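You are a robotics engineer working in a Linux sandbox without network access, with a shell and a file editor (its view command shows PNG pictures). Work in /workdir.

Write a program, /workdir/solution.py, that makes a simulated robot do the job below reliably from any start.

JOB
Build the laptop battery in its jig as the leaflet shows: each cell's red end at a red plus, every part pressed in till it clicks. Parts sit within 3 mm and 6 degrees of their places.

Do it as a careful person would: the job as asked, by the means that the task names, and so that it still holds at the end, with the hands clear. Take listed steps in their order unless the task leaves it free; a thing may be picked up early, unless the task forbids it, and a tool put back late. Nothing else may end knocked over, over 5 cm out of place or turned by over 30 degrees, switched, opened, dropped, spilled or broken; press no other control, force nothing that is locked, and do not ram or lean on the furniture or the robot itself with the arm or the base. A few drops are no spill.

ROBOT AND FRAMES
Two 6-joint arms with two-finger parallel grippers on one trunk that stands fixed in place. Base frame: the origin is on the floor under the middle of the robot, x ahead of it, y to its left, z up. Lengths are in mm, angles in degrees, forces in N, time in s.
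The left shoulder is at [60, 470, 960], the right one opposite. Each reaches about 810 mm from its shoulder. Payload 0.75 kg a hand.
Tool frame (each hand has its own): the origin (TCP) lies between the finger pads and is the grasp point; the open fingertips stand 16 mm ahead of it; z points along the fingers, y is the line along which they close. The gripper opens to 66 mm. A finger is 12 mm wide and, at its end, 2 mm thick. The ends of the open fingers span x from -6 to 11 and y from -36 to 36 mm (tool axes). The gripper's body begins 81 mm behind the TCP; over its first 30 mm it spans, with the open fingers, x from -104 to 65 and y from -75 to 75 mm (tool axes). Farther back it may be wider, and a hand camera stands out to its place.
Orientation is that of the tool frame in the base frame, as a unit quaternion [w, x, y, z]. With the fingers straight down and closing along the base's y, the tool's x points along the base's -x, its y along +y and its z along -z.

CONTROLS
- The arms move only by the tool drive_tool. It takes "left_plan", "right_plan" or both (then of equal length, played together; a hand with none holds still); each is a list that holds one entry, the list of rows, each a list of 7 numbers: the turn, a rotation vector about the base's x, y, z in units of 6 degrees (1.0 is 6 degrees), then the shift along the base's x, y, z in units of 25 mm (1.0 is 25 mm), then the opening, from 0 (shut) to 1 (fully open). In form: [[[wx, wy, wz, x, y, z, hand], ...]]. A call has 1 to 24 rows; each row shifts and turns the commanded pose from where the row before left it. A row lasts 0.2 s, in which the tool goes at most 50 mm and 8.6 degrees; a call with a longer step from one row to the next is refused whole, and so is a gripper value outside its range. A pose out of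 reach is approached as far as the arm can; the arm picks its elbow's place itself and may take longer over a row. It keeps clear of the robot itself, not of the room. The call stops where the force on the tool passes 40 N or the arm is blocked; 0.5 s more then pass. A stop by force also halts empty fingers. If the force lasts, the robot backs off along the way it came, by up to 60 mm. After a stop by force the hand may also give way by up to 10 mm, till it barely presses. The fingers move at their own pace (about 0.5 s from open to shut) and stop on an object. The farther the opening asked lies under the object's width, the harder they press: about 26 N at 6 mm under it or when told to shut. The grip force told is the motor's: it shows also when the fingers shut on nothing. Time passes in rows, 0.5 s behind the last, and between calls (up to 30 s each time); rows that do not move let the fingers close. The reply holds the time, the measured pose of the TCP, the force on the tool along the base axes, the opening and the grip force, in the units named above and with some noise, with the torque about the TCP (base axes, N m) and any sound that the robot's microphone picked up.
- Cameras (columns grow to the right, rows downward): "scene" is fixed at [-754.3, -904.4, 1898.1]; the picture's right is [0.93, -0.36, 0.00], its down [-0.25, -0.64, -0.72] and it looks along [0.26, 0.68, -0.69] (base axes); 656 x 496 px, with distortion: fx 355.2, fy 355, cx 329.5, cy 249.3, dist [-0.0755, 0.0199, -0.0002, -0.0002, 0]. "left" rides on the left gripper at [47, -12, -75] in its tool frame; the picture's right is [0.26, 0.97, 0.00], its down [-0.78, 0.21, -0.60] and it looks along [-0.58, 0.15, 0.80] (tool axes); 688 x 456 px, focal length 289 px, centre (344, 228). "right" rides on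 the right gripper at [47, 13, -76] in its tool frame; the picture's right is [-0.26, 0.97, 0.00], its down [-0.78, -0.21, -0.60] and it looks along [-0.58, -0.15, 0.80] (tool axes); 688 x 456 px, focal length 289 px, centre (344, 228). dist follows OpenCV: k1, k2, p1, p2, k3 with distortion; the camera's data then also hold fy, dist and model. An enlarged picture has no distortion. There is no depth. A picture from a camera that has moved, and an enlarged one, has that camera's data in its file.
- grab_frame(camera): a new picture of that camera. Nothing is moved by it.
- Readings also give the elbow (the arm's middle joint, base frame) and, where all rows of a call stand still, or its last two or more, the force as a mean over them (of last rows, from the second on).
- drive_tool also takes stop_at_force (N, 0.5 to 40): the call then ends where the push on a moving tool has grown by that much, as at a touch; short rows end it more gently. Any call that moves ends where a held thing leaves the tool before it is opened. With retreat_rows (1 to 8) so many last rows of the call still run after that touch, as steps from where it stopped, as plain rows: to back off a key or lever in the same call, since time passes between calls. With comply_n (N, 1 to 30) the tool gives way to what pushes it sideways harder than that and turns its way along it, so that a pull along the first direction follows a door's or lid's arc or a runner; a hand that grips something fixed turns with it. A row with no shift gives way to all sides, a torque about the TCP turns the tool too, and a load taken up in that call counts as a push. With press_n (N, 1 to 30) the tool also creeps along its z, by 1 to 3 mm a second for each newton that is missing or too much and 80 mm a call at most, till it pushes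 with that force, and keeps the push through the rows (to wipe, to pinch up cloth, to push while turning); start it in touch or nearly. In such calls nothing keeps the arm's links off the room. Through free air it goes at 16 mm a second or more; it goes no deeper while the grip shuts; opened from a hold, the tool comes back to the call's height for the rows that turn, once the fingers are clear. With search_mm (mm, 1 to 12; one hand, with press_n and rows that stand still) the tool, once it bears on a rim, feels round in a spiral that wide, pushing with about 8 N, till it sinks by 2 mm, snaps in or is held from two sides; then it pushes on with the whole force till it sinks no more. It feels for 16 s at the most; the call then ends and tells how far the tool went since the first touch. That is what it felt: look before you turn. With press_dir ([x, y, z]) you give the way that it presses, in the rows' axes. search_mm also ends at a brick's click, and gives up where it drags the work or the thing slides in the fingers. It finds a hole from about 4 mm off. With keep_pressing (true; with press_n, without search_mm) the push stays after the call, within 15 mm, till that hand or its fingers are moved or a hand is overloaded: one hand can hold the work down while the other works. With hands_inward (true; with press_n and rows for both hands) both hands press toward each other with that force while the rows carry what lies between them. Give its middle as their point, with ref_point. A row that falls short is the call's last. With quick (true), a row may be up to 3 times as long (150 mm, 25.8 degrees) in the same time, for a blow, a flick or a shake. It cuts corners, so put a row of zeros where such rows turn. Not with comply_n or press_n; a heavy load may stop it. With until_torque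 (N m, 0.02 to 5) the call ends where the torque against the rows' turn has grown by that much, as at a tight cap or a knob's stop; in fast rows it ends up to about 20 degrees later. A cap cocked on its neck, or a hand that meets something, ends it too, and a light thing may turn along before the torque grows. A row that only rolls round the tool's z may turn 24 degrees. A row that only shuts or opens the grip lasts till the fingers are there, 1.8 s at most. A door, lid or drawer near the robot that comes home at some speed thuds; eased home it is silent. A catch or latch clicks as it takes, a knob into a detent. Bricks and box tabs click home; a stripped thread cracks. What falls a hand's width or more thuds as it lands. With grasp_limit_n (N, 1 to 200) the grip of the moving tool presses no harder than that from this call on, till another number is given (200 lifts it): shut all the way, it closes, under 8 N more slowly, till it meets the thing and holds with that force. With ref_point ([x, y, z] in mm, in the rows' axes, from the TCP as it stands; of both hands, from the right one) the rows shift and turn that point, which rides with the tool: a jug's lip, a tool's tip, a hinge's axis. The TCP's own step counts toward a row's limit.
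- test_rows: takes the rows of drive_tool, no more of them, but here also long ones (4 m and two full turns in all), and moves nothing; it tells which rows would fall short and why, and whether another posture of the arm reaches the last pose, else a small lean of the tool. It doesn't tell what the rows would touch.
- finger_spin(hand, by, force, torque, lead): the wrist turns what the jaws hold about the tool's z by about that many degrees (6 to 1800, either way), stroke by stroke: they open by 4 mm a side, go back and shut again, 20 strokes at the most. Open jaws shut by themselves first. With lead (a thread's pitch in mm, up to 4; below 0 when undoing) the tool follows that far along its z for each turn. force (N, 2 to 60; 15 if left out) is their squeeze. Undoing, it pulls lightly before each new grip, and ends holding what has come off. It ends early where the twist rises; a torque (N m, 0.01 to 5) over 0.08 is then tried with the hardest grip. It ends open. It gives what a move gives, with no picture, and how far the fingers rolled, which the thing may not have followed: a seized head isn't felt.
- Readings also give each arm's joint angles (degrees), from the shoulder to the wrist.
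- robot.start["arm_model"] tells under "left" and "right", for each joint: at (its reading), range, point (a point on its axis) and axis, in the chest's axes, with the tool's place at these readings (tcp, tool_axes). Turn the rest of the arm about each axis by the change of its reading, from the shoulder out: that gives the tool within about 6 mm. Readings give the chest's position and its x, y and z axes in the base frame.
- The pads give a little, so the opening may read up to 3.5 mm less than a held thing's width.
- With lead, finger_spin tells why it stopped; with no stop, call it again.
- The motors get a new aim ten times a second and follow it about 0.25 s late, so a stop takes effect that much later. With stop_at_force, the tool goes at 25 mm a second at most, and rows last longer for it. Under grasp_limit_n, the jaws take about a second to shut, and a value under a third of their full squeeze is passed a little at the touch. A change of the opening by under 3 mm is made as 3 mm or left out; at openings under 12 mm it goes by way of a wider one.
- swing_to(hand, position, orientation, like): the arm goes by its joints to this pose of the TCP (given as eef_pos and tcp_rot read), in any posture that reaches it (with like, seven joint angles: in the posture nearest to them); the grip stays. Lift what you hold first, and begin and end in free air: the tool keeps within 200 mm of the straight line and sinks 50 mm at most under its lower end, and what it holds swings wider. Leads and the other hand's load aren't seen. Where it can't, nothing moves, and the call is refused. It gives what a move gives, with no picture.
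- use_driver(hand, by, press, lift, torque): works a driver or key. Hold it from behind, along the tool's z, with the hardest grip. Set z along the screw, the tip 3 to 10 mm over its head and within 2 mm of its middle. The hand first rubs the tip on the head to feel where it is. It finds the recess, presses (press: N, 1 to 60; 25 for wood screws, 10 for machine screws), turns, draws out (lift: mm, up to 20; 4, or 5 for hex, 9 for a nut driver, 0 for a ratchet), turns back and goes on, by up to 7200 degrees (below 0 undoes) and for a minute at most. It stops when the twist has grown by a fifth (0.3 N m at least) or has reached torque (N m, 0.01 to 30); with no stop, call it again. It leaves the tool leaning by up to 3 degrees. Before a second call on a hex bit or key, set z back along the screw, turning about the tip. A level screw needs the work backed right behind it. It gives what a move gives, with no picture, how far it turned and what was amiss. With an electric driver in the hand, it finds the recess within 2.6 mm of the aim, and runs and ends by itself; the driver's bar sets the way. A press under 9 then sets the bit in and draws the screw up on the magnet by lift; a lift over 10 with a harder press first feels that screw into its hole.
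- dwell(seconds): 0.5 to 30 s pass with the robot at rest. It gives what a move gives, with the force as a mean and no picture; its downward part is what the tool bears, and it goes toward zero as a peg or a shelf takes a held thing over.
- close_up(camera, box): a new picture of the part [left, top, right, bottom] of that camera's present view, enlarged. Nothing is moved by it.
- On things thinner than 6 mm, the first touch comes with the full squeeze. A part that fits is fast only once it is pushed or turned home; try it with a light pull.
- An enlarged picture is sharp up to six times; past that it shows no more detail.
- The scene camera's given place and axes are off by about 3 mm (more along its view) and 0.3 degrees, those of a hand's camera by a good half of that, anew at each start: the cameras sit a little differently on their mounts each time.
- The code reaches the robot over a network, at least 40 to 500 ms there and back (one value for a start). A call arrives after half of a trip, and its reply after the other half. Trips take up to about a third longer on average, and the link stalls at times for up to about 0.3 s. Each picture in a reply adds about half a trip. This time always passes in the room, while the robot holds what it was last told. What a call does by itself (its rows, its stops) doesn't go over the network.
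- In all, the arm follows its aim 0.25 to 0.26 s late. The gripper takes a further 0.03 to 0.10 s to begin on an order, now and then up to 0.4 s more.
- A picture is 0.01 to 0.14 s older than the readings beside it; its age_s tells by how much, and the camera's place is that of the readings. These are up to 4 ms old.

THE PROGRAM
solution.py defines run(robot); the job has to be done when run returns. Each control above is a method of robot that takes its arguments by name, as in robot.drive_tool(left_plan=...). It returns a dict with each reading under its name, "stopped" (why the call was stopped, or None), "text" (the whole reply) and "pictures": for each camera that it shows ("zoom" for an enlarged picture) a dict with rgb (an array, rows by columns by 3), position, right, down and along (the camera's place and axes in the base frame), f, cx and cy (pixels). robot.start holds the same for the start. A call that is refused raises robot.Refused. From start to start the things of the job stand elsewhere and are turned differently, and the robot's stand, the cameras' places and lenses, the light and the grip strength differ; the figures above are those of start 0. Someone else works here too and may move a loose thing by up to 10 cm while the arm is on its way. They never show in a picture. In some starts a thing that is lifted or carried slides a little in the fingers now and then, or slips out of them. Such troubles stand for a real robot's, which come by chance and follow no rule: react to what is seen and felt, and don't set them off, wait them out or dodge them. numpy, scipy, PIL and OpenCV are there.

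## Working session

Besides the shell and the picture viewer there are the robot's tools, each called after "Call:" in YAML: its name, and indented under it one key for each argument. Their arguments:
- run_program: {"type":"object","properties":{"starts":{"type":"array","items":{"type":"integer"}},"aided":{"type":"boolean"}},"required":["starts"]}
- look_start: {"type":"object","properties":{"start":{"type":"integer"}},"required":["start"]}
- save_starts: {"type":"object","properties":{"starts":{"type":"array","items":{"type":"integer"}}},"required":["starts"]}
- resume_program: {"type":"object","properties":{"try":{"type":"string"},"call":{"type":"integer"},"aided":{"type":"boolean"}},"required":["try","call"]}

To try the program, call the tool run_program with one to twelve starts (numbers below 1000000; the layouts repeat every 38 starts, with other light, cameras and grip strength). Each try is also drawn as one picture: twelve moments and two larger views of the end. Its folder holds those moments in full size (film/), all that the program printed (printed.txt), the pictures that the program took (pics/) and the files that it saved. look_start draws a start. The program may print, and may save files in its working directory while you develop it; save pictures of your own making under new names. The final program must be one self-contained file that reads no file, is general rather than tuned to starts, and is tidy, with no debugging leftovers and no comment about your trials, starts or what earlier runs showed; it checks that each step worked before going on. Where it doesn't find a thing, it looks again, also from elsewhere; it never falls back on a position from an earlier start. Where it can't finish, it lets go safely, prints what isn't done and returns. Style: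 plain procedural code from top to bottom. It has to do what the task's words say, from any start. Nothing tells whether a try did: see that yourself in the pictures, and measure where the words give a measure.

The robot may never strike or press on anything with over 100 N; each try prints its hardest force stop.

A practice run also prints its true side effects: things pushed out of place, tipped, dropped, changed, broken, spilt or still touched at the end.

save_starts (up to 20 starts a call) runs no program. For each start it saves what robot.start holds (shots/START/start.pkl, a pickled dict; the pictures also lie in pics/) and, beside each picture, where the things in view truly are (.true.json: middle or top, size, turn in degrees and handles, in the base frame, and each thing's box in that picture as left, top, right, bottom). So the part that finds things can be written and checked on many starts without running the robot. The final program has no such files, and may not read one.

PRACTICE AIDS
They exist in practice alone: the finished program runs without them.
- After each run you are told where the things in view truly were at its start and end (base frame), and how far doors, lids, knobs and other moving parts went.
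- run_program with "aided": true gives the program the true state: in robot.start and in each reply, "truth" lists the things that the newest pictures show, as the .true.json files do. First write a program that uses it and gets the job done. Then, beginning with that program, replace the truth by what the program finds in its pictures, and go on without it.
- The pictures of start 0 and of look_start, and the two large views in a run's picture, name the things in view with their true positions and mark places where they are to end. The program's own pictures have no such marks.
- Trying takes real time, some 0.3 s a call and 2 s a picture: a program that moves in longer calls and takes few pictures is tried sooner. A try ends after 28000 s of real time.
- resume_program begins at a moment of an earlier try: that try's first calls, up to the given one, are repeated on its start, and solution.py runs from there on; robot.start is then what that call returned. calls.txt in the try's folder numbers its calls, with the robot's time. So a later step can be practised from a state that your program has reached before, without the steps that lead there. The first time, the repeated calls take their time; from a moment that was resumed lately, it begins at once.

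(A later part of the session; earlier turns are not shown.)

```bash
cd /workdir && cat src/g_plan.py
```

```text
# ---------------------------------------------------------------- choosing grasps

PAD = np.array([(x, 0, TIP - z) for x in np.arange(-1, 8.1) for z in np.arange(0.25, 7, 0.5)])
HAND_OVER = 3.0                                           # what passing a part to the other hand costs


def hold_cost(kind, grip, G):
    """How poor these grasps are: little of the pads on the part, far from its middle, or the camera at its end."""
    _, middle, half, _, _ = grip
    area = (np.abs(apply(G, PAD) - middle) <= half).all(-1).sum(-1) / 2
    inside = apply(inv(G), np.vstack([s["corners"] for s in KINDS[kind]["solids"]]))
    fits = (np.abs(inside[..., 0]).max(-1) > 50) & (np.abs(G[:, 1, 2]) < 0.72) | (inside[..., 2].min(-1) > -35)
    end_on = np.clip(np.abs(unit(apply(G, (47, 0, -76)))[:, 1]) - 0.8, 0, 1)
    cost = 3 * np.exp(-area / 14) + (np.linalg.norm(apply(G, TIPS), axis=-1) / 55) ** 2 + 10 * end_on
    return np.where(fits & (area >= 5), cost, np.inf)


def grasps_of(kind):
    """All ways to pinch a part: the tool's poses in the part's frame, the widths, and the costs."""
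    if "grasps" not in KINDS[kind]:
        found = []
        for grip in KINDS[kind]["grips"]:
            axis, middle, half, places, depths = grip
            closing = np.eye(3)[axis]
            first = np.roll(np.eye(3), axis - 1, axis=0)
            R = turn(np.radians(np.arange(0, 360, 15))[:, None] * closing) @ first
            R = np.vstack([R, R @ euler("Z", 180)])
            G = np.vstack([frame(R, np.add(middle, (0, y, 0)) + R @ (depth * UP - TIPS))
                           for y in places for depth in depths])
            if len(KINDS[kind]["same"]) > 2:
                G = G[G[:, 2, 2] < 0]
            cost = hold_cost(kind, grip, G)
            found.append([a[np.isfinite(cost)] for a in (G, np.full(len(G), 2.0 * half[axis]), cost)])
        KINDS[kind]["grasps"] = [np.concatenate(a) for a in zip(*found)]
    return KINDS[kind]["grasps"]


def finger_points(step):
    """Points on the shut hand, dense at the fingertips, and for each the way it goes when the hand opens."""
    fingers = finger_solids(0.1)
    fine, coarse = skin(fingers[::3], step), skin(fingers, 5 * step)
    X = np.vstack([fine[fine[:, 2] > TIP - 18], coarse[coarse[:, 2] <= TIP - 18]])
    body = skin(BODY, 45)
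    ways = np.outer(np.r_[np.sign(X[:, 1]), np.zeros(len(body))], (0, 1, 0))
    return np.vstack([X, body]), ways


HAND, OPENS = finger_points(3.0)


def hand_room(T, openings, solids, most=6.0):
    """How far the hand stays from the solids at each of these poses. Its body is given a wider berth."""
    X = HAND + OPENS * (np.broadcast_to(openings, len(T))[:, None, None] / 2 + 0.5)
    berth = np.clip((TIP - 15 - HAND[:, 2]) / 10, 0, 9)
    return (clearance(X @ np.swapaxes(T[:, :3, :3], 1, 2) + T[:, None, :3, 3], solids, most + 9) - berth).min(1)


def tips_free(T, openings, solids):
    """A quick first test: at which of these poses the fingertips lie outside the solids."""
    sides = np.outer(np.repeat((-1, 1), 3), (0, 1, 0))
    X = np.array([(x, 0, TIP) for x in (-1.5, 3.5, 8.6)] * 2) + sides * (openings[:, None, None] / 2 + 1)
    return clearance(X @ np.swapaxes(T[:, :3, :3], 1, 2) + T[:, None, :3, 3], solids, 1).min(1) > -0.1


def posture_cost(arm, T, away):
    """The cost of standing at these poses, and of standing a little way off them."""
    here, there = (strain(arm, joints_for(arm, pose)) for pose in (T, frame(p=away) @ T))
    return np.maximum(here, there)


def best_few(cost, most):
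    order = np.argsort(cost)[:most]
    return order[np.isfinite(cost[order])]


def pick_costs(arm, part, G, widths, hold):
    """The cost of taking the lying part with each grasp, and how wide to open for it."""
    T = part["T"] @ G
    cost, openings = np.full(len(G), np.inf), np.minimum(widths + 12, WIDEST)
    around = scenery(arm, part)
    i = np.flatnonzero((T[:, 2, 2] < -0.3) & tips_free(T, widths, around) & tips_free(T, widths + 5, around))
    cost[i] = posture_cost(arm, T[i], 25 * UP) + 1 + T[i, 2, 2] + 2 * T[i, 2, 1] ** 2
    i = best_few(cost + hold, 700)
    ground = hand_room(T[i], openings[i], around[:2])
    i, ground = i[ground > -0.1], ground[ground > -0.1]
    checked = np.full(len(G), np.inf)
    for margin in (6, 2.5) if len(i) else ():
        opening = np.minimum(widths[i] + 2 * margin, WIDEST)
        room = np.minimum(hand_room(T[i], opening, around[2:]), hand_room(T[i], widths[i], around[2:]) + 1)
        room = np.minimum(room, hand_room(T[i] @ frame(p=-14 * UP), opening, around[2:]) - 1)
        total = np.where(room > 0, cost[i] + 2 * np.clip(1 - room / 3, 0, 1) + (6 - margin) / 4, np.inf)
        better = total < checked[i]
        checked[i[better]], openings[i[better]] = total[better], opening[better]
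    return checked, openings


def place_costs(arm, part, seat, G, widths, hold, spare=0):
    """The cost of putting the part into its seat with each grasp, and the height at which to let go."""
    kind = KINDS[part["kind"]]
    T = seat @ G
    cost, heights = np.full(len(G), np.inf), np.zeros(len(G))
    around, checked = scenery(arm, part), np.full(len(G), np.inf)
    i = np.flatnonzero((T[:, 2, 2] < -0.3) & tips_free(shifted(T, (kind["drop"] + spare) * UP), widths + 2, around))
    cost[i] = posture_cost(arm, T[i], (kind["rim"] + 15) * UP) + 1 + T[i, 2, 2]
    i = best_few(cost + hold, 700)
    for height in np.arange(0, kind["drop"] + spare + 0.1) if len(i) else ():
        raised = shifted(T[i], height * UP)
        room = np.minimum(hand_room(raised, widths[i] - 1, around), hand_room(raised, widths[i] + 3, around))
        total = cost[i] + np.clip(1 - room / 1.5, 0, 1) + 0.25 * height + 0.4 * (height > 0)
        total[room <= 0.3] = np.inf
        better = total < checked[i]
        checked[i[better]], heights[i[better]] = total[better], height
    return checked, heights


def sharing_costs(grasp, width, G, widths):
    """The cost of the other hand's holding the part by each of G while one hand has it by grasp."""
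    cost = np.full(len(G), np.inf)
    T = inv(grasp) @ G
    i = np.flatnonzero(T[:, 2, 2] < 0.55)
    if len(i):
        hand = finger_solids(width) + finger_solids(min(width + 12, WIDEST)) + BODY
        room = hand_room(T[i], np.minimum(widths[i] + 12, WIDEST), hand, 14)
        cost[i] = np.where(room > 4, HAND_OVER + 1.5 * np.clip(1 - room / 14, 0, 1) + np.clip(T[i, 2, 2], 0, 1), np.inf)
    return cost


def meeting(part, giver, given, taker, taken):
    """The cost and the part's pose of a place where both hands can hold it by these grasps, low over the table."""
    R = Rotation.random(5000, random_state=0).as_matrix()
    downs = np.maximum((R @ given[:3, 2])[:, 2], (R @ taken[:3, 2])[:, 2])
    across = np.sign(giver["shoulder"][1]) * (R @ (taken[:3, 2] - given[:3, 2]))[:, 1]
    R = R[(downs < 0.1) & (across > 0)]
    base = base_pose(giver)
    spots = [(*apply(base, (x, y, 0))[:2], z) for x in (330, 400, 470) for y in (-90, 0, 90) for z in (65, 95, 135)]
    T = np.vstack([frame(R, spot) for spot in spots])
    kind, around = KINDS[part["kind"]], scenery(giver, part)
    cost = T[:, 2, 3] / 100 + 0.6 * (np.abs(T[:, 0, 3] - 9) < 60) * (np.abs(T[:, 1, 3]) < 150)
    cost[T[:, 2, 3] - np.abs(T[:, 2, :3]) @ kind["half"] < 30] = np.inf
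    for arm, G in ((giver, given), (taker, taken)):
        i = np.flatnonzero(np.isfinite(cost))
        cost[i] += posture_cost(arm, T[i] @ G, -50 * (T[i] @ G)[:, :3, 2]) if len(i) else 0
    i = best_few(cost, 150)
    for G in (given, taken) if len(i) else ():
        cost[i[hand_room(T[i] @ G, 40, around, 15) < 12]] = np.inf
    cost[i[clearance(apply(T[i], skin(kind["solids"], 15)), around, 20).min(1) < 18]] = np.inf
    i = i[np.argmin(cost[i])] if len(i) else 0
    return cost[i], T[i]


def spread_out(G, cost, most):
    """The cheapest grasps that differ clearly from each other."""
    chosen = []
    for i in best_few(cost, 400):
        if len(chosen) < most and all(np.dot(gap(G[i], G[j]), (1 / 20, 1 / 40)) > 1 for j in chosen):
            chosen.append(i)
    return chosen


def plan(arms, part, seat, shunned, most_passes=2):
    """The cheapest way to bring a part to its seat: its cost, and a list of holds that is empty if there is no way.

    Holds like those in shunned cost more."""
    same = KINDS[part["kind"]]["same"]
    G, widths, hold = grasps_of(part["kind"])
    G, widths, hold = (same[:, None] @ G).reshape(-1, 4, 4), np.tile(widths, len(same)), np.tile(hold, len(same))

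    def link(arm, i, **more):
        return {"arm": arm, "grasp": G[i], "width": widths[i], **more}

    holds, ends, firsts, routes = {}, {}, [], []
    for arm in arms:
        hand = arm["hand"]
        holds[hand] = hold + sum(2.0 * (np.dot((1 / 8, 1 / 20), gap(bad["grasp"], G)) < 1)
                                 for bad in shunned if bad["arm"] is arm)
        seating = place_costs(arm, part, seat, G, widths, holds[hand])[0]
        ends[hand] = holds[hand] + np.tile(seating.reshape(len(same), -1).min(0), len(same))
        if arm["holds"] is part:
            first = {"arm": arm, "grasp": inv(arm["grasp"]), "width": arm["pinch"]}
            firsts.append((0.0, first))
            routes.append((placing(arm, seat)[0], [first]))
        elif arm["other"]["holds"] is not part:
            cost, openings = pick_costs(arm, part, G, widths, holds[hand])
            i = np.argmin(cost + ends[hand])
            routes.append((cost[i] + ends[hand][i], [link(arm, i, opening=openings[i])]))
            cost += holds[hand]
            firsts += [(cost[i], link(arm, i, opening=openings[i])) for i in spread_out(G, cost, 8)]
    best = min(routes, key=lambda route: route[0])
    for passes in range(1, most_passes + 1):
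        routes = []
        for cost, first in firsts:
            arm, other = first["arm"], first["arm"]["other"]
            if cost + passes * (HAND_OVER + 1) >= best[0]:
                continue
            if passes == 1:
                total, i = np.full(len(G), np.inf), best_few(ends[other["hand"]], 1200)
                sharing = sharing_costs(first["grasp"], first["width"], G[i], widths[i])
                total[i] = cost + ends[other["hand"]][i] + sharing
                routes += [(total[j], [first, link(other, j)]) for j in spread_out(G, total, 3)]
                continue
            i = best_few(holds[other["hand"]] + np.random.default_rng(0).random(len(G)), 900)
            middle = cost + holds[other["hand"]][i] + sharing_costs(first["grasp"], first["width"], G[i], widths[i])
            i, middle = i[np.isfinite(middle)], middle[np.isfinite(middle)]
            for last in spread_out(G, ends[arm["hand"]], 3) if len(i) else ():
                total = middle + ends[arm["hand"]][last] + sharing_costs(G[last], widths[last], G[i], widths[i])
                routes += [(total[j], [first, link(other, i[j]), link(arm, last)]) for j in best_few(total, 1)]
        for cost, route in sorted(routes, key=lambda route: route[0])[:14]:
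            for a, b in zip(route, route[1:]):
                if cost + 0.65 < best[0]:
                    extra, b["meeting"] = meeting(part, a["arm"], a["grasp"], b["arm"], b["grasp"])
                    cost += extra
                else:
                    cost = np.inf
            best = min(best, (cost, route), key=lambda route: route[0])
    trace("plan", part, best)
    return best if np.isfinite(best[0]) else (np.inf, [])


def placing(arm, seat):
    """For the part as it is held: the cost of seating it, which way round it goes in, and the height of release."""
    same = KINDS[arm["holds"]["kind"]]["same"]
    G, widths = same @ inv(arm["grasp"]), np.full(len(same), arm["pinch"])
    cost, heights = place_costs(arm, arm["holds"], seat, G, widths, 0, 2)
    i = np.argmin(cost)
    return cost[i], seat @ same[i], heights[i]
```

```bash
cd /workdir && cat src/h_handle.py src/i_main.py
```

```text
# ---------------------------------------------------------------- taking, passing and seating a part

# Ways in which a part may have slid in the fingers: from which grasp, degrees, mm, draws to search, handicap.
CARRIED = (("first_grasp", (2, 3, 1.5), (1, 0.4, 0.7), 600, 0), ("grasp", (3, 12, 3), (4, 0.6, 4), 900, 0.11),
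           ("grasp", (4, 30, 4), (10, 0.8, 10), 4000, 0.18))
LOWERED = (("grasp", 0.4, 0.25, 0, 0), ("grasp", (1, 14, 1), 0.4, 1500, 0.16))


def has_hold(arm):
    return abs(arm["width"] - arm["pinch"] + 1) < max(2.2, 0.2 * arm["pinch"])


def shut_on(robot, arm, part, hold):
    """Shut the fingers on a part, which the hold's grasp centres between them. Tells whether they have it."""
    set_fingers(robot, arm, 0)
    arm["pinch"] = hold["width"]
    if not has_hold(arm):
        return False
    meant, grasp = inv(hold["grasp"]), inv(tool_pose(arm)) @ part["T"]
    slip = numbers_of(grasp @ inv(meant)) * (0, 1, 0, 1, 0, 1)
    arm["holds"], arm["grasp"] = part, pose_of(slip) @ meant
    arm["grasp"][[0, 2], 3] = grasp[[0, 2], 3]
    arm["first_grasp"], arm["drifts"] = arm["grasp"], []
    part["cov"], part["pushed"] = None, False
    return True


def let_go(robot, arm, way):
    """Open the fingers a little and draw the hand away by this much."""
    arm["holds"] = None
    set_fingers(robot, arm, arm["width"] + 4)
    move(robot, arm, shifted(tool_pose(arm), way), 8)


def put_down(robot, arm, margin=25.0):
    """Lay what the hand holds on a free place of the board, feeling its way down from this much above it."""
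    R = (euler("Z", np.arange(0, 360, 30)[:, None])[:, None] @ DOWN @ euler("Y", np.arange(-60, 61, 15)[:, None]))
    T = frame(R.reshape(-1, 3, 3))
    load, points = skin(load_solids(arm), 9), hand_points(arm)
    lowest, middle = apply(T, points)[..., 2].min(1), apply(T, arm["grasp"][:3, 3])
    T[:, :3, 3] = np.c_[-middle[:, :2], 1 - lowest]
    fall = middle[:, 2] - lowest
    spots = [(x, y, 0) for x in (-70, 0, 100, 140) for y in range(-280, 281, 40)]
    T = np.vstack([shifted(T, spot) for spot in spots])
    cost = posture_cost(arm, T, margin * UP) + np.tile(fall, len(spots)) / 4 + gap(tool_pose(arm), T)[0] / 200
    park(robot, arm["other"])
    around = surroundings(arm)[2:]
    free = (T[i] for i in best_few(cost, 1500)
            if clearance(apply(T[i], load), around, 20).min() > 15 and clearance(apply(T[i], points), around).min() > 6)
    for goal in itertools.islice(free, 8):
        if travel(robot, arm, joints_for(arm, shifted(goal, margin * UP))):
            break
    else:
        goal = shifted(tool_pose(arm), (1 - apply(tool_pose(arm), points)[:, 2].min()) * UP)
    for _ in range(3):
        if not move(robot, arm, goal, 6, stop_at_force=15):
            break
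    trace("put down", tool_pose(arm)[:3, 3], goal[:3, 3])
    let_go(robot, arm, 30 * UP)


def check_hold(robot, arm, slides=CARRIED):
    """See how the part sits in the fingers. Tells the view, or None if the hand no longer has the part.

    The more it would have to have slid since it was taken, the better the picture must bear that out."""
    part, view, best, paints = arm["holds"], look(robot, arm), None, []
    if arm["width"] < 2 * KINDS[part["kind"]]["half"].min() - 6:
        arm["holds"] = None
        return None
    for start, degrees, mm, tries, handicap in slides:
        to_part = inv(arm[start]) @ frame(p=TIPS - 3 * UP)
        R, A = to_part[:3, :3], np.eye(6)
        A[:3, :3], A[3:, 3:], A[3:, :3] = R, R, np.cross(to_part[:3, 3], R.T).T
        cov = A @ doubt(degrees, mm) @ A.T
        found = fit_part(part["kind"], [view], tool_pose(arm) @ arm[start], cov, others(arm, part), tries)
        trace("held", arm, view, found, start)
        paints.append(found["paint"])
        score = (found["share"] * found["seen"] + 8) / (found["seen"] + 20) - handicap - found["surprise"] / 100
        coloured = found["paint"] > (-0.25 if found["share"] > 0.9 and found["seen"] > 60 else 0)
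        if coloured and score > (best[0] if best else 0.5 if has_hold(arm) else 0.56):
            best = score, found["T"], start
        if best and best[0] > 0.7:
            break
    if best:
        arm["grasp"] = inv(tool_pose(arm)) @ best[1]
        arm["first_grasp"] = arm[best[2]]
        arm["pinch"] = arm["pinch"] if has_hold(arm) else arm["width"] + 1
        carry(arm)
        return view
    if has_hold(arm) and (arm["width"] > 1.5 or paints[0] > 0):
        return view
    if arm["width"] > 1.5:
        put_down(robot, arm, 25 + KINDS[part["kind"]]["half"][1])
    arm["holds"] = None
    return None


def lift(robot, arm, pose):
    """Lift the held part from this pose. Near an edge, over which it could fall, it is carried inward as it rises."""
    part, points, around = arm["holds"], hand_points(arm), scenery(arm)[1:]
    here, margin = part["T"][:3, 3], 50 if part["kind"] == "cell" else 10
    inward = np.clip(here, (margin - 105, margin - 330, -np.inf), (np.inf, 330 - margin, np.inf)) - here
    far, top = np.linalg.norm(inward), (28 - ground_level(here)) * UP
    ways = itertools.product((7, 14, 22, 30), (0, 30, -30), (1, 0.6)) if far > 8 else ()
    for rise, veer, share in sorted(ways, key=lambda way: way[0] + abs(way[1]) / 10 + far * (1 - way[2]) / 4):
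        low, end = shifted(pose, rise * UP), shifted(pose, euler("Z", veer) @ inward * share + top)
        way = between(low, end, np.linspace(0, 1, 16))
        if clearance(apply(way, points), around).min() > 4 and np.isfinite(strain(arm, joints_for(arm, way))).all():
            trace("inward", here, inward * share, rise)
            follow(robot, arm, np.vstack([line(arm, tool_pose(arm), low, 8), line(arm, low, end, 12)]))
            return
    move(robot, arm, shifted(pose, 28 * UP), 8)


def pick(robot, arm, part, hold):
    """Take a lying part. Tells whether the hand has it afterwards."""
    cov, part["cov"] = part["cov"], None
    park(robot, arm["other"])
    set_fingers(robot, arm, hold["opening"])
    if not travel(robot, arm, joints_for(arm, backed(part["T"] @ hold["grasp"], 35))):
        return False
    view = look(robot, arm)
    found = fit_part(part["kind"], [view], part["T"], cov + doubt(0.6, 0.7), others(arm, part))
    trace("pick", arm, view, found, part)
    if found["seen"] > 20 and (found["share"] < 0.5 or found["paint"] < 0 or found["surprise"] > 20):
        return False
    part["T"] = found["T"]
    goal = part["T"] @ hold["grasp"]
    move(robot, arm, backed(goal, 22))
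    play = settle(robot, arm, backed(goal, 8), goal, 0.9)
    thin = hand_room(goal[None], hold["opening"], scenery(arm)[:2])[0] < 1.6
    swing(robot, arm, joints_for(arm, shifted(goal, -1.5 * thin * UP)), play)
    if not shut_on(robot, arm, part, hold):
        trace("missed", arm["width"])
        set_fingers(robot, arm, max(hold["opening"], arm["width"] + 5))
        move(robot, arm, backed(goal, 35), 10)
        return False
    lift(robot, arm, goal)
    return check_hold(robot, arm) is not None


def hand_over(robot, giver, hold):
    """Pass the part to the other hand. Tells whether that hand has it afterwards."""
    taker, part = giver["other"], giver["holds"]
    park(robot, taker)
    arrived = travel(robot, giver, joints_for(giver, hold["meeting"] @ inv(giver["grasp"])))
    if not check_hold(robot, giver) or not arrived:
        return False
    set_fingers(robot, taker, hold["width"] + 12)
    if not travel(robot, taker, joints_for(taker, backed(part["T"] @ hold["grasp"], 55))):
        return False
    seen = part["T"]
    for mm in (25, 20):
        view = look(robot, taker)
        found = fit_part(part["kind"], [view], part["T"], doubt(1.5, 1.5), others(taker, part))
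        trace("offer", taker, view, found, part)
        seen = found["T"] if found["share"] > 0.55 else seen
        move(robot, taker, backed(seen @ hold["grasp"], mm))
    goal = seen @ hold["grasp"]
    play = settle(robot, taker, backed(goal, 10), goal, 1.0)
    swing(robot, taker, joints_for(taker, goal), play)
    for _ in range(3):
        trace("taker off", (inv(goal) @ tool_pose(taker))[:3, 3])
        if gap(tool_pose(taker), goal)[0] > 2:
            move(robot, taker, goal)
    part["T"] = seen
    leaver = giver if has_hold(giver) and shut_on(robot, taker, part, hold) else taker
    leaver["holds"] = None
    set_fingers(robot, leaver, max(leaver["width"], hold["width"] * (leaver is taker)) + 13)
    move(robot, leaver, backed(tool_pose(leaver), 55), 10)
    park(robot, leaver)
    return check_hold(robot, leaver["other"]) is not None and leaver is giver


def shell_pose(arm, view):
    """The shell has a little play in its jig: where this view shows it."""
    covered = {**view, "covers": view["covers"] + FIXTURES[1:] + placed(arm["parts"])}
    found = fit(SHELL, [covered], np.eye(4), doubt((0.05, 0.05, 0.3), (0.7, 0.7, 0.1)), 0)
    trace("shell", found)
    return found["T"] if found["share"] > 0.55 and found["seen"] > 60 else np.eye(4)


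def push_home(robot, arm, q, play, most):
    """Push down harder and harder until it clicks, then ease off. Tells whether it clicked under the push."""
    clicks = arm["clicks"]
    for force in np.arange(5, most + 1, 4.5):
        stopped = swing(robot, arm, q, play + pushing(arm, q, force))
        trace("push", arm, force)
        if stopped or arm["clicks"] > clicks or arm["force"][2] > 33:
            break
    clicked = arm["clicks"] > clicks
    swing(robot, arm, q, play)
    return clicked


def way_in(arm, seat, drop):
    """The held part's poses on its way into a seat. One that fits closely is set against its stop one end first."""
    kind = KINDS[arm["holds"]["kind"]]
    rim, tuck, foot = kind["rim"], kind.get("tuck", 0), seat[:3, 3] - kind["half"][2] * UP
    end = -np.sign(foot[1]) if abs(foot[1]) > 50 else np.copysign(1, (seat @ inv(arm["grasp"]))[1, 3] - foot[1])

    def pose(height, along, slope):
        tilt = turn((-end * slope / (2 * kind["half"][1]), 0, 0))
        return frame(tilt, foot + (0, end * along * (tuck > 0), height + slope / 2)) @ shifted(seat, -foot)

    middle = pose(rim - 2 - tuck / 2, 1.8, tuck / 2) if tuck else pose((rim + drop) / 2, 0, 0)
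    bottom = pose(drop - 1.5 * (drop == 0), 0.5, 0)
    return np.array([pose(rim + 12, -3.5, tuck), pose(rim + 2, -3.5, tuck), middle, bottom])


def insert(robot, arm, seat, aside):
    """Lower the held part into its seat and let go. Tells whether it went in; if not, it is kept in the hand.

    The aim makes up for what the hand drifted sideways when it lowered this part before."""
    part, kind, clicks = arm["holds"], KINDS[arm["holds"]["kind"]], arm["clicks"]
    park(robot, arm["other"])
    _, seat, drop = placing(arm, seat)
    arrived = travel(robot, arm, joints_for(arm, way_in(arm, seat, drop)[0] @ inv(arm["grasp"])))
    view = check_hold(robot, arm)
    if not view or not arrived:
        return False
    if part["proof"] < 1.5 and part["proof"] + way_round(part, [view], others(arm, part)) < -0.5:
        trace("turned round in hand")
        arm["grasp"] = arm["first_grasp"] = arm["grasp"] @ kind["flip"]
        part["proof"] = np.inf
        carry(arm)
        return False
    cost, seat, drop = placing(arm, seat)
    if not np.isfinite(cost):
        return False
    seat = shell_pose(arm, view) @ seat
    aim = shifted(seat, np.r_[aside, 0] - np.sum(arm["drifts"], 0) / (len(arm["drifts"]) + 1))
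    above, ready, midway, bottom = way_in(arm, aim, drop) @ inv(arm["grasp"])
    move(robot, arm, above, 10)
    play = settle(robot, arm, ready, midway, 0.5, kind["half"][1])
    swing(robot, arm, joints_for(arm, midway), play)
    trace("lower", arm, midway, seat)
    arm["drifts"].append((part["T"] - midway @ arm["grasp"])[:3, 3] * (1, "tuck" not in kind, 0))
    swing(robot, arm, joints_for(arm, bottom), play)
    trace("lower", arm, bottom, seat)
    rest(robot, arm)
    if arm["clicks"] == clicks:
        if not check_hold(robot, arm, LOWERED):
            move(robot, arm, above, 8)
            return False
        off = min(misfit(part, shifted(seat, height * UP)) for height in (drop, kind.get("proud", 0)))
        trace("in", off)
        if drop == 0 and off < 5:
            part["pushed"] = push_home(robot, arm, joints_for(arm, shifted(bottom, 1.5 * UP)), play, 24)
        if off > 3.5 and arm["clicks"] == clicks:
            move(robot, arm, shifted(tool_pose(arm), (above[2, 3] - tool_pose(arm)[2, 3]) * UP), 6)
            return False
    let_go(robot, arm, 25 * UP)
    part["T"] = seat
    return True


# ---------------------------------------------------------------- pressing and sliding with the fingertips

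PLACES = np.array([0, -0.35, 0.35, -0.7, 0.7])            # where along a part they may touch it


def fingertip_poses(part, spots):
    """For each spot the poses, leaning every way and square to a part, that put the fingertips' lowest edge there."""
    heading = euler("Z", np.degrees(np.arctan2(-part["T"][0, 1], part["T"][1, 1])))
    leans = [(a, b) for a in range(-50, 51, 10) for b in range(-50, 51, 10)]
    R = (heading @ euler("XY", leans)[:, None] @ euler("Z", np.arange(0, 360, 90)[:, None]) @ DOWN).reshape(-1, 3, 3)
    lowest = TIPS + np.outer(np.clip(-R[:, 2, 0] * 40, -5, 5), (1, 0, 0))
    return np.array([frame(R, spot - (R @ lowest[..., None])[..., 0]) for spot in spots])


def touch(robot, arms, T, cost, is_clear):
    """Bring the shut fingers of either hand down to the cheapest of these poses that is clear.

    Tells the arm, the tool's pose and the joints' play, or None if none can be reached."""
    costs = np.array([cost + 4 * (1 + T[:, 2, 2]) + posture_cost(arm, T, 20 * UP)
                      + np.abs(joints_for(arm, T) - arm["q"]).sum(1) / 150 for arm in arms])
    choices = ((arms[k // len(T)], T[k % len(T)]) for k in best_few(costs.ravel(), 200))
    arm, goal = next((choice for choice in choices if is_clear(*choice)), (None, None))
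    if not arm:
        return None
    park(robot, arm["other"])
    set_fingers(robot, arm, 0)
    if not travel(robot, arm, joints_for(arm, shifted(goal, 20 * UP))):
        return None
    look(robot, arm)
    play = settle(robot, arm, shifted(goal, 5 * UP), goal, 0.7)
    swing(robot, arm, joints_for(arm, goal), play)
    trace("touch", arm, apply(goal, TIPS))
    return arm, goal, play


def press(robot, arms, part, along, most):
    """Press a part that lies in its seat, about so far along it, until it clicks."""
    half, P = KINDS[part["kind"]]["half"], part["T"]
    T = fingertip_poses(part, apply(P, np.outer(PLACES, (0, half[1], 0))) + half[2] * UP)
    slant, lengthwise = np.abs(T[..., 2, 0]), np.abs(T[..., :3, 0] @ P[:3, 1])
    cost = 8 * np.abs(PLACES - along)[:, None] + slant + 3 * (half[0] < 12) * (slant + lengthwise)
    clicks, around = clicks_heard(arms), scenery(arms[0], part)
    touching = touch(robot, arms, T.reshape(-1, 4, 4), cost.ravel(),
                     lambda _, pose: hand_room(shifted(pose, UP)[None], 0, around)[0] > 0.3)
    part["cov"] = None
    if touching:
        arm, goal, play = touching
        if clicks_heard(arms) == clicks:
            push_home(robot, arm, joints_for(arm, goal), play, most)
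        move(robot, arm, shifted(goal, 25 * UP), 10)


def pushed(part, point, shift):
    """The poses that a lying part goes through while it is pushed along the table at a point of its own."""
    poses, spread = [part["T"]], KINDS[part["kind"]]["half"][1] ** 2 / 3
    step = 5 * unit(shift)
    for _ in range(round(np.linalg.norm(shift) / 5)):
        T = poses[-1]
        swerve = np.cross(UP, T[:3, :3] @ point)
        spin = swerve @ step / (spread + swerve @ swerve)
        poses.append(frame(turn(spin * UP) @ T[:3, :3], T[:3, 3] + step - spin * swerve))
    return np.array(poses[1:])


def pulls(arms, part, seat):
    """The ways to draw a part sideways to a free place, best first: where it is hooked, the shift, its pose then."""
    P, kind, around = part["T"], KINDS[part["kind"]], scenery(arms[0], part)[2:]
    half, body, found = kind["half"], skin(kind["solids"], 12), []
    room = min(clearance(apply(P, body), around).min() - 0.5, 8)
    ways = [way for way in np.outer((1, -1), unit(np.cross(UP, P[:3, 1]))) if way[0] < 0.3]
    for way, along, far in itertools.product(ways, PLACES, (25, 50, 75)):
        point = np.array([0, along * half[1], 0]) - half[0] * way @ P[:3, :3]
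        poses = pushed(part, point, far * way)
        if clearance(apply(poses, body), around).min() >= room:
            part["T"] = poses[-1]
            reach = min(reach_to(arm, apply(poses[-1], (0, s * half[1] / 2, 0))) for arm in arms for s in (-1, 1))
            cost = min(plan(arms, part, seat, (), 0)[0], 4) + reach / 40 + abs(along)
            found.append((cost, apply(P, point), far * way, poses[-1]))
            part["T"] = P
    return [pull[1:] for pull in sorted(found, key=lambda pull: pull[0])]


def draw_nearer(robot, arms, part, seat):
    """Hook the fingertips behind a part that is out of reach and draw it nearer. Tells whether that could be tried."""
    around, height = scenery(arms[0], part), min(KINDS[part["kind"]]["half"][2] - 1, 5)
    part["cov"] = None
    for point, shift, result in pulls(arms, part, seat):
        way, rise = unit(shift), max(ground_level(point + shift) + height + 2 - point[2], 0)
        T = fingertip_poses(part, [point - back * way - 2 * UP for back in (16, 23, 30)]).reshape(-1, 4, 4)

        def path_from(pose):
            steps = np.arange(5, (point + shift - apply(pose, TIPS)) @ way - 4, 5)
            return shifted(pose, np.outer(steps, way) + np.outer(np.minimum(steps / 25, 1), rise * UP))

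        def is_clear(arm, pose):
            return (hand_room(pose[None], 0, placed([part]))[0] > 2
                    and np.isfinite(strain(arm, joints_for(arm, path_from(pose)))).all()
                    and hand_room(np.array([pose, *path_from(pose)]), 0, around).min() > 0.3)

        touching = touch(robot, arms, T, 2 * np.abs(T[:, :3, 1] @ way), is_clear)
        trace("draw", point, shift, touching is not None)
        if touching:
            arm, goal, _ = touching
            for stretch in np.array_split(joints_for(arm, path_from(goal)), 3):
                follow(robot, arm, stretch)
            part["T"] = result
            trace("drawn", result[:3, 3], apply(tool_pose(arm), TIPS), apply(path_from(goal)[-1], TIPS), arm["force"])
            move(robot, arm, shifted(tool_pose(arm), 30 * UP - 8 * way), 10)
            return True
    return False


# ---------------------------------------------------------------- the job

ASIDES = [(0, 0), (0, 0), (0.7, 0.7), (-0.7, -0.7), (0.7, -0.7), (-0.7, 0.7)]
PRESSES = [(0, 33), (0.7, 33), (-0.7, 33), (0, 42)]       # where along a part, and how hard at most


def build(robot, arms, kind, seat):
    """Bring one part of this kind into its seat and make it click. Tells whether that is done.

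    A click that did not come under a push counts only once the fingertips have pressed the part as well."""
    part, shunned, clicks = None, [], clicks_heard(arms)
    misses = presses = slides = 0
    for _ in range(36):
        holder = next((arm for arm in arms if arm["holds"]), None)
        if not holder:
            clicked, pressed = clicks_heard(arms) > clicks, presses == len(PRESSES)
            laid = part is not None and (clicked or not pressed) and in_seat(robot, arms, part, seat, clicked)
            if not laid:
                part = find_part(robot, arms, kind, seat, (part["T"] if part else seat)[:3, 3])
                if part is None:
                    return False
                laid = misfit(part, seat) < (8 if clicked else 4)
            trace("off", misfit(part, seat), laid, clicked, presses)
            if laid and clicked and (presses or part["pushed"]):
                part["T"], part["seated"] = seat, True
                return True
            if laid and not pressed:
                part["T"] = shifted(seat, np.clip(part["T"][:3, 3] - seat[:3, 3], (-2, -2, 0), (2, 2, 2.5)))
                press(robot, arms, part, *PRESSES[presses])
                presses += 1
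                continue
        _, route = plan(arms, part, seat, shunned)
        if not route and holder:
            put_down(robot, holder)
        elif not route:
            slides += 1
            if slides > 6 or not draw_nearer(robot, arms, part, seat) and slides > 2:
                return False
        elif not holder:
            if pick(robot, route[0]["arm"], part, route[0]):
                presses, clicks = 0, clicks_heard(arms)
            else:
                shunned.append(route[0])
        elif len(route) > 1:
            if not hand_over(robot, holder, route[1]):
                shunned.append(route[1])
        elif not insert(robot, holder, seat, ASIDES[misses % len(ASIDES)]):
            misses += 1
            if misses % 4 == 0 and holder["holds"]:
                shunned.append(route[0])
                put_down(robot, holder)
    return False


def work(robot, arms, steps):
    """Carry out the steps in their order, striking each off the list once it is done."""
    for arm in arms:
        measure_mount(arm, robot.start["pictures"][arm["hand"]])
    if not all(get_bearings(robot, arm) for arm in arms):
        print("The jig was not found.")
        return
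    search(robot, arms, steps[0][0], np.zeros(3), ())
    while steps and build(robot, arms, *steps[0]):
        trace("=========", steps[0][0], steps[0][1][:3, 3])
        steps.pop(0)


def run(robot):
    arms, parts, steps = [new_arm(robot.start, hand) for hand in ("right", "left")], [], list(STEPS)
    for arm, other in zip(arms, arms[::-1]):
        arm["other"], arm["parts"] = other, parts
    try:
        work(robot, arms, steps)
    except robot.Refused as refusal:
        print("The robot refused a call:", refusal)
    for arm in arms:
        if arm["holds"]:
            put_down(robot, arm)
    for arm in arms:
        park(robot, arm)
    print("Not done: " + ", ".join(kind for kind, _ in steps) if steps else "The battery is built.")
```

```bash
cd /workdir && cat xc.py; cat ed.py; cat /tmp/ld.py /tmp/v1.py; cat /tmp/an.py; ls runs | tail -30
```

```text
import pickle,time
R_=[None]
def say(*a): print(*a,file=open('trace.txt','a'))
def deg(T): return numbers_of(T)*np.r_[[57.3]*3,1,1,1]
def fs(f): return 'share %.2f seen %d sur %.1f'%(f['share'],f['seen'],f['surprise'])+(' paint %.2f/%.2f'%(f['paint'],f['shown']) if 'paint' in f else '')
def tip(arm): return apply(tool_pose(arm),TIPS)
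def desc(l):
    G=l['grasp']; return '%s w%.0f tip%s a%s'%(l['arm']['hand'][0],l['width'],np.round(apply(G,TIPS)).astype(int).tolist(),np.round(G[:3,2],1).tolist())+(' @%s'%np.round(l['meeting'][:3,3]).astype(int).tolist() if 'meeting' in l else '')
def trace(tag,*a):
    robot=R_[0]; n=robot.n
    if tag in('look','jig') and a[2]:
        arm,view,found=a; bad=not(found["seen"] > 40 and found["share"] > 0.5 and found["surprise"] < 45)
        say(n,'      ',tag,arm['hand'][0],np.round(arm['q']),fs(found),deg(found['T']),'BADLOOK' if bad else '')
        if bad: keep('badlook',arm,view)
    elif tag=='replies':
        for r in a[1]:
            h=[l for l in r['text'].split('\n') if l.startswith('heard')]
            if h or r['stopped']: say(n,'  !!',h,r['stopped'],a[0]['hand'],tip(a[0]),a[0]['force'])
    elif tag=='refused': say(n,'       refused',a[1])
    elif tag=='mount': say(n,'       mount',a[0]['hand'],fs(a[1]),deg(a[1]['T']))
    elif tag=='travel':
        if a[1][0]>0: say(n,'   TRAVEL lack %.1f room %.1f'%a[1][:2],a[2],a[0]['hand'])
    elif tag=='settle': say(n,'       settle',a[0]*np.r_[[57.3]*3,1,1,1])
    elif tag=='plan': say(n,'PLAN',a[0]['kind'],a[0]['T'][:3,3],'%.1f'%a[1][0],' | '.join(map(desc,a[1][1])))
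    elif tag=='held':
        arm,view,f,start=a; k=arm['holds']['kind']; g=inv(tool_pose(arm))@f['T']
        say(n,'   held',start,fs(f),'w',arm['width'],'d',deg(g@inv(arm['first_grasp']))[:3],g[:3,3]-arm['first_grasp'][:3,3],'at',f['T'][:3,3],true(k,f['T'][:3,3])); keep('held',arm,view,kind=k,P=f['T'])
    elif tag=='pick':
        arm,view,f,p=a; say(n,'   pick',fs(f),f['T'][:3,3],true(p['kind'],f['T'][:3,3])); keep('pick',arm,view,kind=p['kind'],P=f['T'])
    elif tag=='offer':
        arm,view,f,p=a; say(n,'   offer',fs(f),deg(inv(p['T'])@f['T']),f['T'][:3,3],true(p['kind'],f['T'][:3,3])); keep('offer',arm,view,kind=p['kind'],P=f['T'])
    elif tag=='shell': say(n,'       shell',fs(a[0]),deg(a[0]['T']))
    elif tag=='push': say(n,'     push',a[1],'tip',tip(a[0]),'F',a[0]['force'])
    elif tag=='touch': say(n,'     touch',a[1],'tip',tip(a[0]),'F',a[0]['force'])
    elif tag=='lower':
        arm,T,seat=a; rel=lambda P:deg(frame(p=-seat[:3,3])@P@frame(seat[:3,:3].T))
        say(n,'     lower want',rel(T@arm['grasp'])[[0,4,5]],'is',rel(arm['holds']['T']),'F',arm['force'])
    elif tag=='spot':
        if a[2]: say(n,'       spot',a[0],a[1],fs(a[2]),a[2]['T'][:3,3])
    elif tag=='grain': pass
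    elif tag=='gone': say(n,'   GONE',a[0]['kind'],a[0]['T'][:3,3],a[1])
    elif tag=='search': say(n,'   search',a[1] and a[1]['T'][:3,3],'left',a[2],missing(a[0]['parts'])); keep('search',a[0],a[1])
    elif tag=='seen':
        arm,view,f,p=a; say(n,'   seen',p['kind'],fs(f),deg(f['T']),true(p['kind'],f['T'][:3,3])); keep('seen',arm,view,kind=p['kind'],P=f['T'])
    elif tag=='=========': say(n,tag,*a,'cpu %.0f'%time.process_time(),'t',robot.t)
    else: say(n,tag,*a)
def keep(tag,arm,v,**more):
    if v and v.get('kept',{}).get('logged')!=tag:
        v['kept']['logged']=tag
        pickle.dump((tag,R_[0].n,arm['hand'],{**{k:v[k] for k in('f','c','T','covers','q')},'gains':arm['gains'],'png':cv2.imencode('.png',v['rgb'])[1],**more}),open('log.pkl','ab'))
NAME={'cell':'battery cell','plate':'contact plate','controller':'controller board','connector':'battery connector','lid':'battery lid'}
class Spy:
    def __init__(s,r):
        s.r=r; s.start=r.start; s.Refused=r.Refused; s.n=0; s.t=0; s.truth=r.start.get('truth',[]); R_[0]=s
        sh=[t['centre'] for t in s.truth if t['name']=='battery shell']; s.O=np.array(sh[0])-[9,0,10] if sh else None
        np.set_printoptions(suppress=True,precision=2,linewidth=200)
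    def __getattr__(s,k):
        def f(**kw):
            s.n+=1; r=getattr(s.r,k)(**kw); s.t=r.get('time_s',s.t)
            if r.get('truth'): s.truth=r['truth']
            return r
        return f
def true(kind,P):
    robot=R_[0]; c=[t for t in robot.truth if t['name']==NAME[kind]]
    if not c or robot.O is None: return ''
    t=min(c,key=lambda t:np.linalg.norm(np.array(t['centre'])-robot.O-P)); return 'true %s %s/%s'%((np.array(t['centre'])-robot.O).astype(int).tolist(),t['yaw'],t.get('tilt'))
run_=run
def run(robot):
    import os; say({k:v for k,v in os.environ.items() if 'THREADS' in k},cv2.getNumThreads())
    run_(Spy(robot))
B,C,D,E,F,G,H,I=['/workdir/src/'+x for x in('b_arm.py','c_models.py','d_vision.py','e_look.py','f_find.py','g_plan.py','h_handle.py','i_main.py')]
def sub(f,a,b,n=1):
    s=open(f).read(); assert s.count(a)>=1,(f,a); assert n==0 or s.count(a)==n,(f,a,s.count(a)); open(f,'w').write(s.replace(a,b))
def cut(f,a,b,new):
    s=open(f).read(); i=s.index(a); j=s.index(b,i) if b else len(s); open(f,'w').write(s[:i]+new+s[j:])
import pickle,glob,sys,cv2,numpy as np
src=''.join(open(f).read() for f in sorted(glob.glob('/workdir/src/*.py')))
def trace(*a): pass
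exec(src,globals())
np.set_printoptions(suppress=True,precision=2,linewidth=200)
def load(run,tags,kind=None):
    f=open('/workdir/runs/%s/log.pkl'%run,'rb')
    while True:
        try: tag,n,hand,d=pickle.load(f)
        except EOFError: return
        if tag in tags and (kind is None or d.get('kind')==kind):
            rgb=cv2.imdecode(d['png'],1)
            v=view_of({'rgb':rgb,'f':d['f'],'cx':d['c'][0],'cy':d['c'][1]},d['T'],d['covers'],d['gains'])
            yield n,v,d.get('P')
exec(open('/tmp/ld.py').read())
PAL=np.array([(0,200,0),(255,0,0),(255,150,0),(0,0,255),(255,255,255),(40,40,40),(120,200,220),(200,0,200),(128,128,0)],np.uint8)
tiles=[];k=KINDS['controller']
for run in('046_start31','046_start34'):
    for n,v,P in load(run,['seen'],'controller'):
        if abs(P[1,3]+225)>5: continue
        T=frame(p=(45,-225,9)); row=[]
        for pose in (T,T@k['flip']):
            for S in k['same']:
                m,l,s,nr=(np.array(a,float) for a in k['print'])
                if unit(v['T'][:3,3]-T[:3,3])@(pose@S)[:3,:3]@nr>0:
                    u,w=np.meshgrid(np.linspace(-2.5,2.5,100),np.linspace(2.5,-2.5,100))
                    X=apply(pose@S,m+u[...,None]*l+w[...,None]*s)
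                    im=cv2.remap(v['rgb'],project(v,X).astype(np.float32),None,cv2.INTER_LINEAR); im=(255*(im/255)**0.7).astype(np.uint8)
                    cv2.rectangle(im,(30,30),(70,70),(255,255,0),1); row.append(im)
        c=project(v,T[:3,3]).astype(int); C=np.pad(PAL[colours(v)],((100,100),(100,100),(0,0)))[c[1]:c[1]+200,c[0]:c[0]+200]
        tiles.append(np.hstack([np.vstack(row),C]))
        print(run,n,'ev',np.round([print_evidence('controller',[v],A,[]) for A in(P,P@k['flip'])],2),'upright' if P[2,2]>0 else 'FLIPPED',np.round(paint_match('controller',[v],T),2))
tiles+=[tiles[0]*0]*(-len(tiles)%4)
cv2.imwrite('/tmp/m.png',np.vstack([np.hstack(tiles[i:i+4]) for i in range(0,len(tiles),4)])[...,::-1])
import glob,re,sys
for f in sorted(glob.glob('runs/%s*/trace.txt'%sys.argv[1])):
    L=open(f).read().split('\n'); out=[]; last=None; p=0; steps=[]
    for l in L:
        if 'taker off' in l:
            v=re.search(r'\[(.*)\]',l).group(1)
            if v!=last and sum(float(x)**2 for x in v.split())>4: out.append(l.split()[0]+' off['+' '.join('%.1f'%float(x) for x in v.split())+']')
            last=v
        elif '=====' in l: n=int(l.split()[0]); steps.append(n-p); p=n
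        elif 'left the tool' in l: out.append(l.split()[0]+' SLIP '+re.search(r'row \d+',l).group(0)+(' THUD' if 'thud' in l else ''))
        elif re.search(r'GONE|missed|put down|draw |turned round',l) or '!!' in l and "snap'] None" not in l: out.append(re.sub(r'\s+',' ',l)[:60])
        elif re.match(r'\d+ in ([4-9]|\d\d|3\.[5-9])',l): out.append(l[:10].replace(' in ',' notin '))
    print(f.split('/')[1],sum('snap' in l for l in L),steps,'; '.join(out))
041_start24
041_start25
041_start26
041_start27
041_start28
041_start29
042_start21
042_start24
043_start21
044_start24
044_start58
044_start59
044_start60
044_start61
044_start62
044_start63
044_start65
044_start67
044_start76
045_start30
045_start31
045_start32
045_start33
045_start34
045_start35
045_start36
045_start37
046_start31
046_start33
046_start34
```

```bash
cd /workdir && python /tmp/v1.py && head -c 5000 runs/046_start31/trace.txt
```

```text
046_start31 59 ev [1.58 1.92] upright [0.42 1.  ]
046_start31 62 ev [1.29 1.63] upright [0.32 1.  ]
046_start31 65 ev [0.79 0.23] upright [0.19 1.  ]
046_start31 119 ev [1.5  0.58] upright [0.46 1.  ]
046_start31 122 ev [1.25 1.43] upright [0.34 1.  ]
046_start31 125 ev [0.74 0.86] upright [0.24 1.  ]
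046_start31 129 ev [0.9  1.04] upright [0.4 1. ]
046_start31 132 ev [1.27 0.01] upright [0.23 1.  ]
046_start34 39 ev [1.53 0.76] upright [0.51 1.  ]
046_start34 42 ev [1.6  1.28] upright [0.34 1.  ]
046_start34 45 ev [1.02 1.4 ] upright [0.23 1.  ]
046_start34 48 ev [1.14 2.  ] upright [0.12 1.  ]
046_start34 52 ev [1.07 1.55] upright [0.18 1.  ]
{'OPENBLAS_NUM_THREADS': '1', 'OMP_NUM_THREADS': '1'} 2
0        mount right share 1.00 seen 194 sur 2.6 [ 0.01 -0.01 -0.   -0.71 -0.64  2.74]
0        mount left share 0.96 seen 194 sur 5.7 [-0.04 -0.05  0.07 -0.06  0.47  4.11]
4        mount right share 0.98 seen 194 sur 2.8 [ 0.   -0.01 -0.01 -0.77 -0.73  2.83]
5        jig r [52. 24. 77. -2. 64. 53.] share 0.79 seen 1523 sur 4.7 [ -3.45  -1.5   -1.4   57.64 -45.09  -3.38] 
7        look r [46. 32. 77. -4. 55. 48.] share 0.79 seen 1664 sur 2.6 [0.2  0.02 0.21 0.81 5.57 0.72] 
7        spot lid [203.11 -89.44   6.  ] share 0.85 seen 112 sur 0.4 paint 0.70/0.67 [ 175.67 -147.26    6.27]
7        spot cell [ 53.34 198.54   6.  ] share 0.95 seen 82 sur 0.0 paint 0.85/1.00 [ 50.38 181.07   8.32]
7        spot plate [ -41.7  -178.99    6.  ] share 0.84 seen 63 sur 0.0 paint 0.75/1.00 [ -39.8  -175.36    8.09]
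7        spot plate [ -25.63 -231.37    6.  ] share 0.92 seen 24 sur 0.1 paint 0.68/0.50 [ -40.31 -224.03    9.08]
7        spot controller [  49.98 -226.24    6.  ] share 0.45 seen 22 sur 0.1 paint 0.04/0.26 [  96.37 -192.14    1.64]
10        look r [ 46.  54.  48.   9.  67. 144.] share 0.83 seen 1641 sur 0.7 [-0.07 -0.08  0.   -0.3  -0.11 -0.47] 
10        spot lid [-229.14   39.62    6.  ] share 0.29 seen 52 sur 0.1 paint 0.20/0.33 [-241.93  -41.65   -1.12]
10        spot plate [ -40.84 -185.42    6.  ] share 0.57 seen 75 sur 0.8 paint 0.15/1.00 [ -40.08 -178.7     3.21]
10        spot plate [ -23.46 -231.19    6.  ] share 0.85 seen 48 sur 0.0 paint 0.71/0.54 [ -40.42 -224.36    9.66]
10        spot controller [  46.84 -211.49    6.  ] share 0.24 seen 34 sur 0.1 paint -0.11/0.17 [  82.99 -151.85    8.87]
10        spot connector [ -28.91 -193.48    6.  ] share 0.55 seen 11 sur 0.0 paint 0.19/0.32 [ -28.53 -245.74    5.51]
12        look r [ 35.  52.  52.  13.  83. 134.] share 0.84 seen 1054 sur 3.4 [-0.01 -0.01 -0.05 -0.66 -0.65 -0.38] 
12        spot plate [-221.52  -79.74    6.  ] share 0.75 seen 52 sur 0.5 paint 0.11/0.65 [-169.13  -81.24   -5.39]
12        spot plate [-151.92  -78.26    6.  ] share 0.55 seen 95 sur 1.7 paint 0.35/0.83 [-163.62  -81.48   -1.9 ]
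12        spot plate [ -40.35 -234.24    6.  ] share 0.76 seen 62 sur 0.1 paint 0.78/1.00 [ -39.83 -224.52    8.19]
12        spot controller [  44.77 -229.17    6.  ] share 0.04 seen 84 sur 1.1 paint 0.21/0.90 [  56.6  -358.25    4.14]
12        spot connector [ -57.68 -240.54    6.  ] share 0.13 seen 30 sur 0.0 paint 0.76/1.00 [-104.04 -322.12    7.97]
14        look r [41. 43. 66. 11. 62. 37.] share 0.79 seen 1752 sur 1.3 [ 0.04  0.07  0.08 -0.38  0.31 -0.09] 
14        spot lid [202.17 -88.96   6.  ] share 0.90 seen 245 sur 0.1 paint 0.74/0.68 [ 175.27 -145.91    7.19]
14        spot cell [  2.21 203.72   6.  ] share 0.92 seen 74 sur 0.0 paint 0.75/0.92 [  0.41 182.3    7.97]
20        mount left share 0.99 seen 194 sur 6.8 [-0.05 -0.05  0.1  -0.23  0.34  4.45]
21        jig l [-56.  40.  52.   2.  74. -54.] share 0.83 seen 1605 sur 0.1 [  0.4   -0.34  -1.57   1.69 -11.02  -0.33] 
23        look l [-51.  46.  52.   1.  64. -47.] share 0.82 seen 1639 sur 1.8 [ 0.06 -0.27  0.14  0.51  3.55  0.26] 
23        spot lid [ 120.65 -223.3     6.  ] share 0.99 seen 93 sur 0.6 paint 0.60/0.63 [ 175.58 -146.81    6.51]
23        spot lid [220.48 -69.62   6.  ] share 0.98 seen 93 sur 0.5 paint 0.60/0.63 [ 175.55 -146.85    6.49]
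23        spot controller [  50.08 -221.27    6.  ] share 0.12 seen 57 sur 0.5 paint 0.52/1.00 [ 176.63 -318.29    8.07]
23        spot connector [218.78 -98.55   6.  ] share 0.76 seen 17 sur 0.1 paint 0.68/0.87 [ 235.89 -109.38   -1.79]
23        spot connector [ 133.55 -204.45    6.  ] share 0.29 seen 7 sur 0.0 paint 0.42/0.21 [ 140.07 -196.35    8.34]
25        look l [ -42.   44.   66.  -16.   59. -151.] share 0.80 seen 1091 sur 0.8 [ 0.09 -0.09  0.04  0.29  0.4  -0.45] 
25        spot cell [-55.04 226.75   6.  ] share 0.90 seen 86 sur 0.1 paint 0.87/1.00 [-57.56 223.1    8.68]
25        spot cell [-54.49 350.74   6.  ] share 0.04 seen 46 sur 4.7 paint 0.20/0.89 [-63.91 327.16   4.02]
27        look l [ -58.   46.   70.   16.   28. -105.] share 0.80 seen 1437 sur 2.3 [ 0.13 -0.1   0.16  1.34  0.09  0.18] 
27        spot controller [  48.37 -175.68    6.  ] share 0.04 seen 84 sur 0.0 paint 0.63/1.00 [ 143.05 -321.23    8.85]
29        look l [ -52.   48.   58.    2.   57. -150.] share 0.84 seen 1484 sur 2.2 [ 0.13 -0.01 -0.05 -0.27  0.29 -0.19] 
29        spot lid [-200.45  -11.97    6.  ] share 0.70 seen 285 sur 0.0 paint 0.51/0.31 [  0.03 -53.84   8.  ]
29        spot cell [ -0.8  275.98   6.  ] share 0.97 seen 77 sur 0.0 paint 0.65/1.00 [  0.16 270.65   8.29]
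35        look r [42. 36. 65. 10. 70. 40.] share 0.84 seen 1600 sur 1.7 [-0.05  0.02  0.05 -0.35 -0.36 -0.07] 
35    search [-67.88 -61.19 257.77] left 162 ['lid', 'cell', 'controller', 'connector']
35        spot lid [205.71 -86.14   6.  ] share 0.96 seen 105 sur 0.5 paint 0.78/0.65 [ 176.9  -147.61    5.4 ]
37   
```

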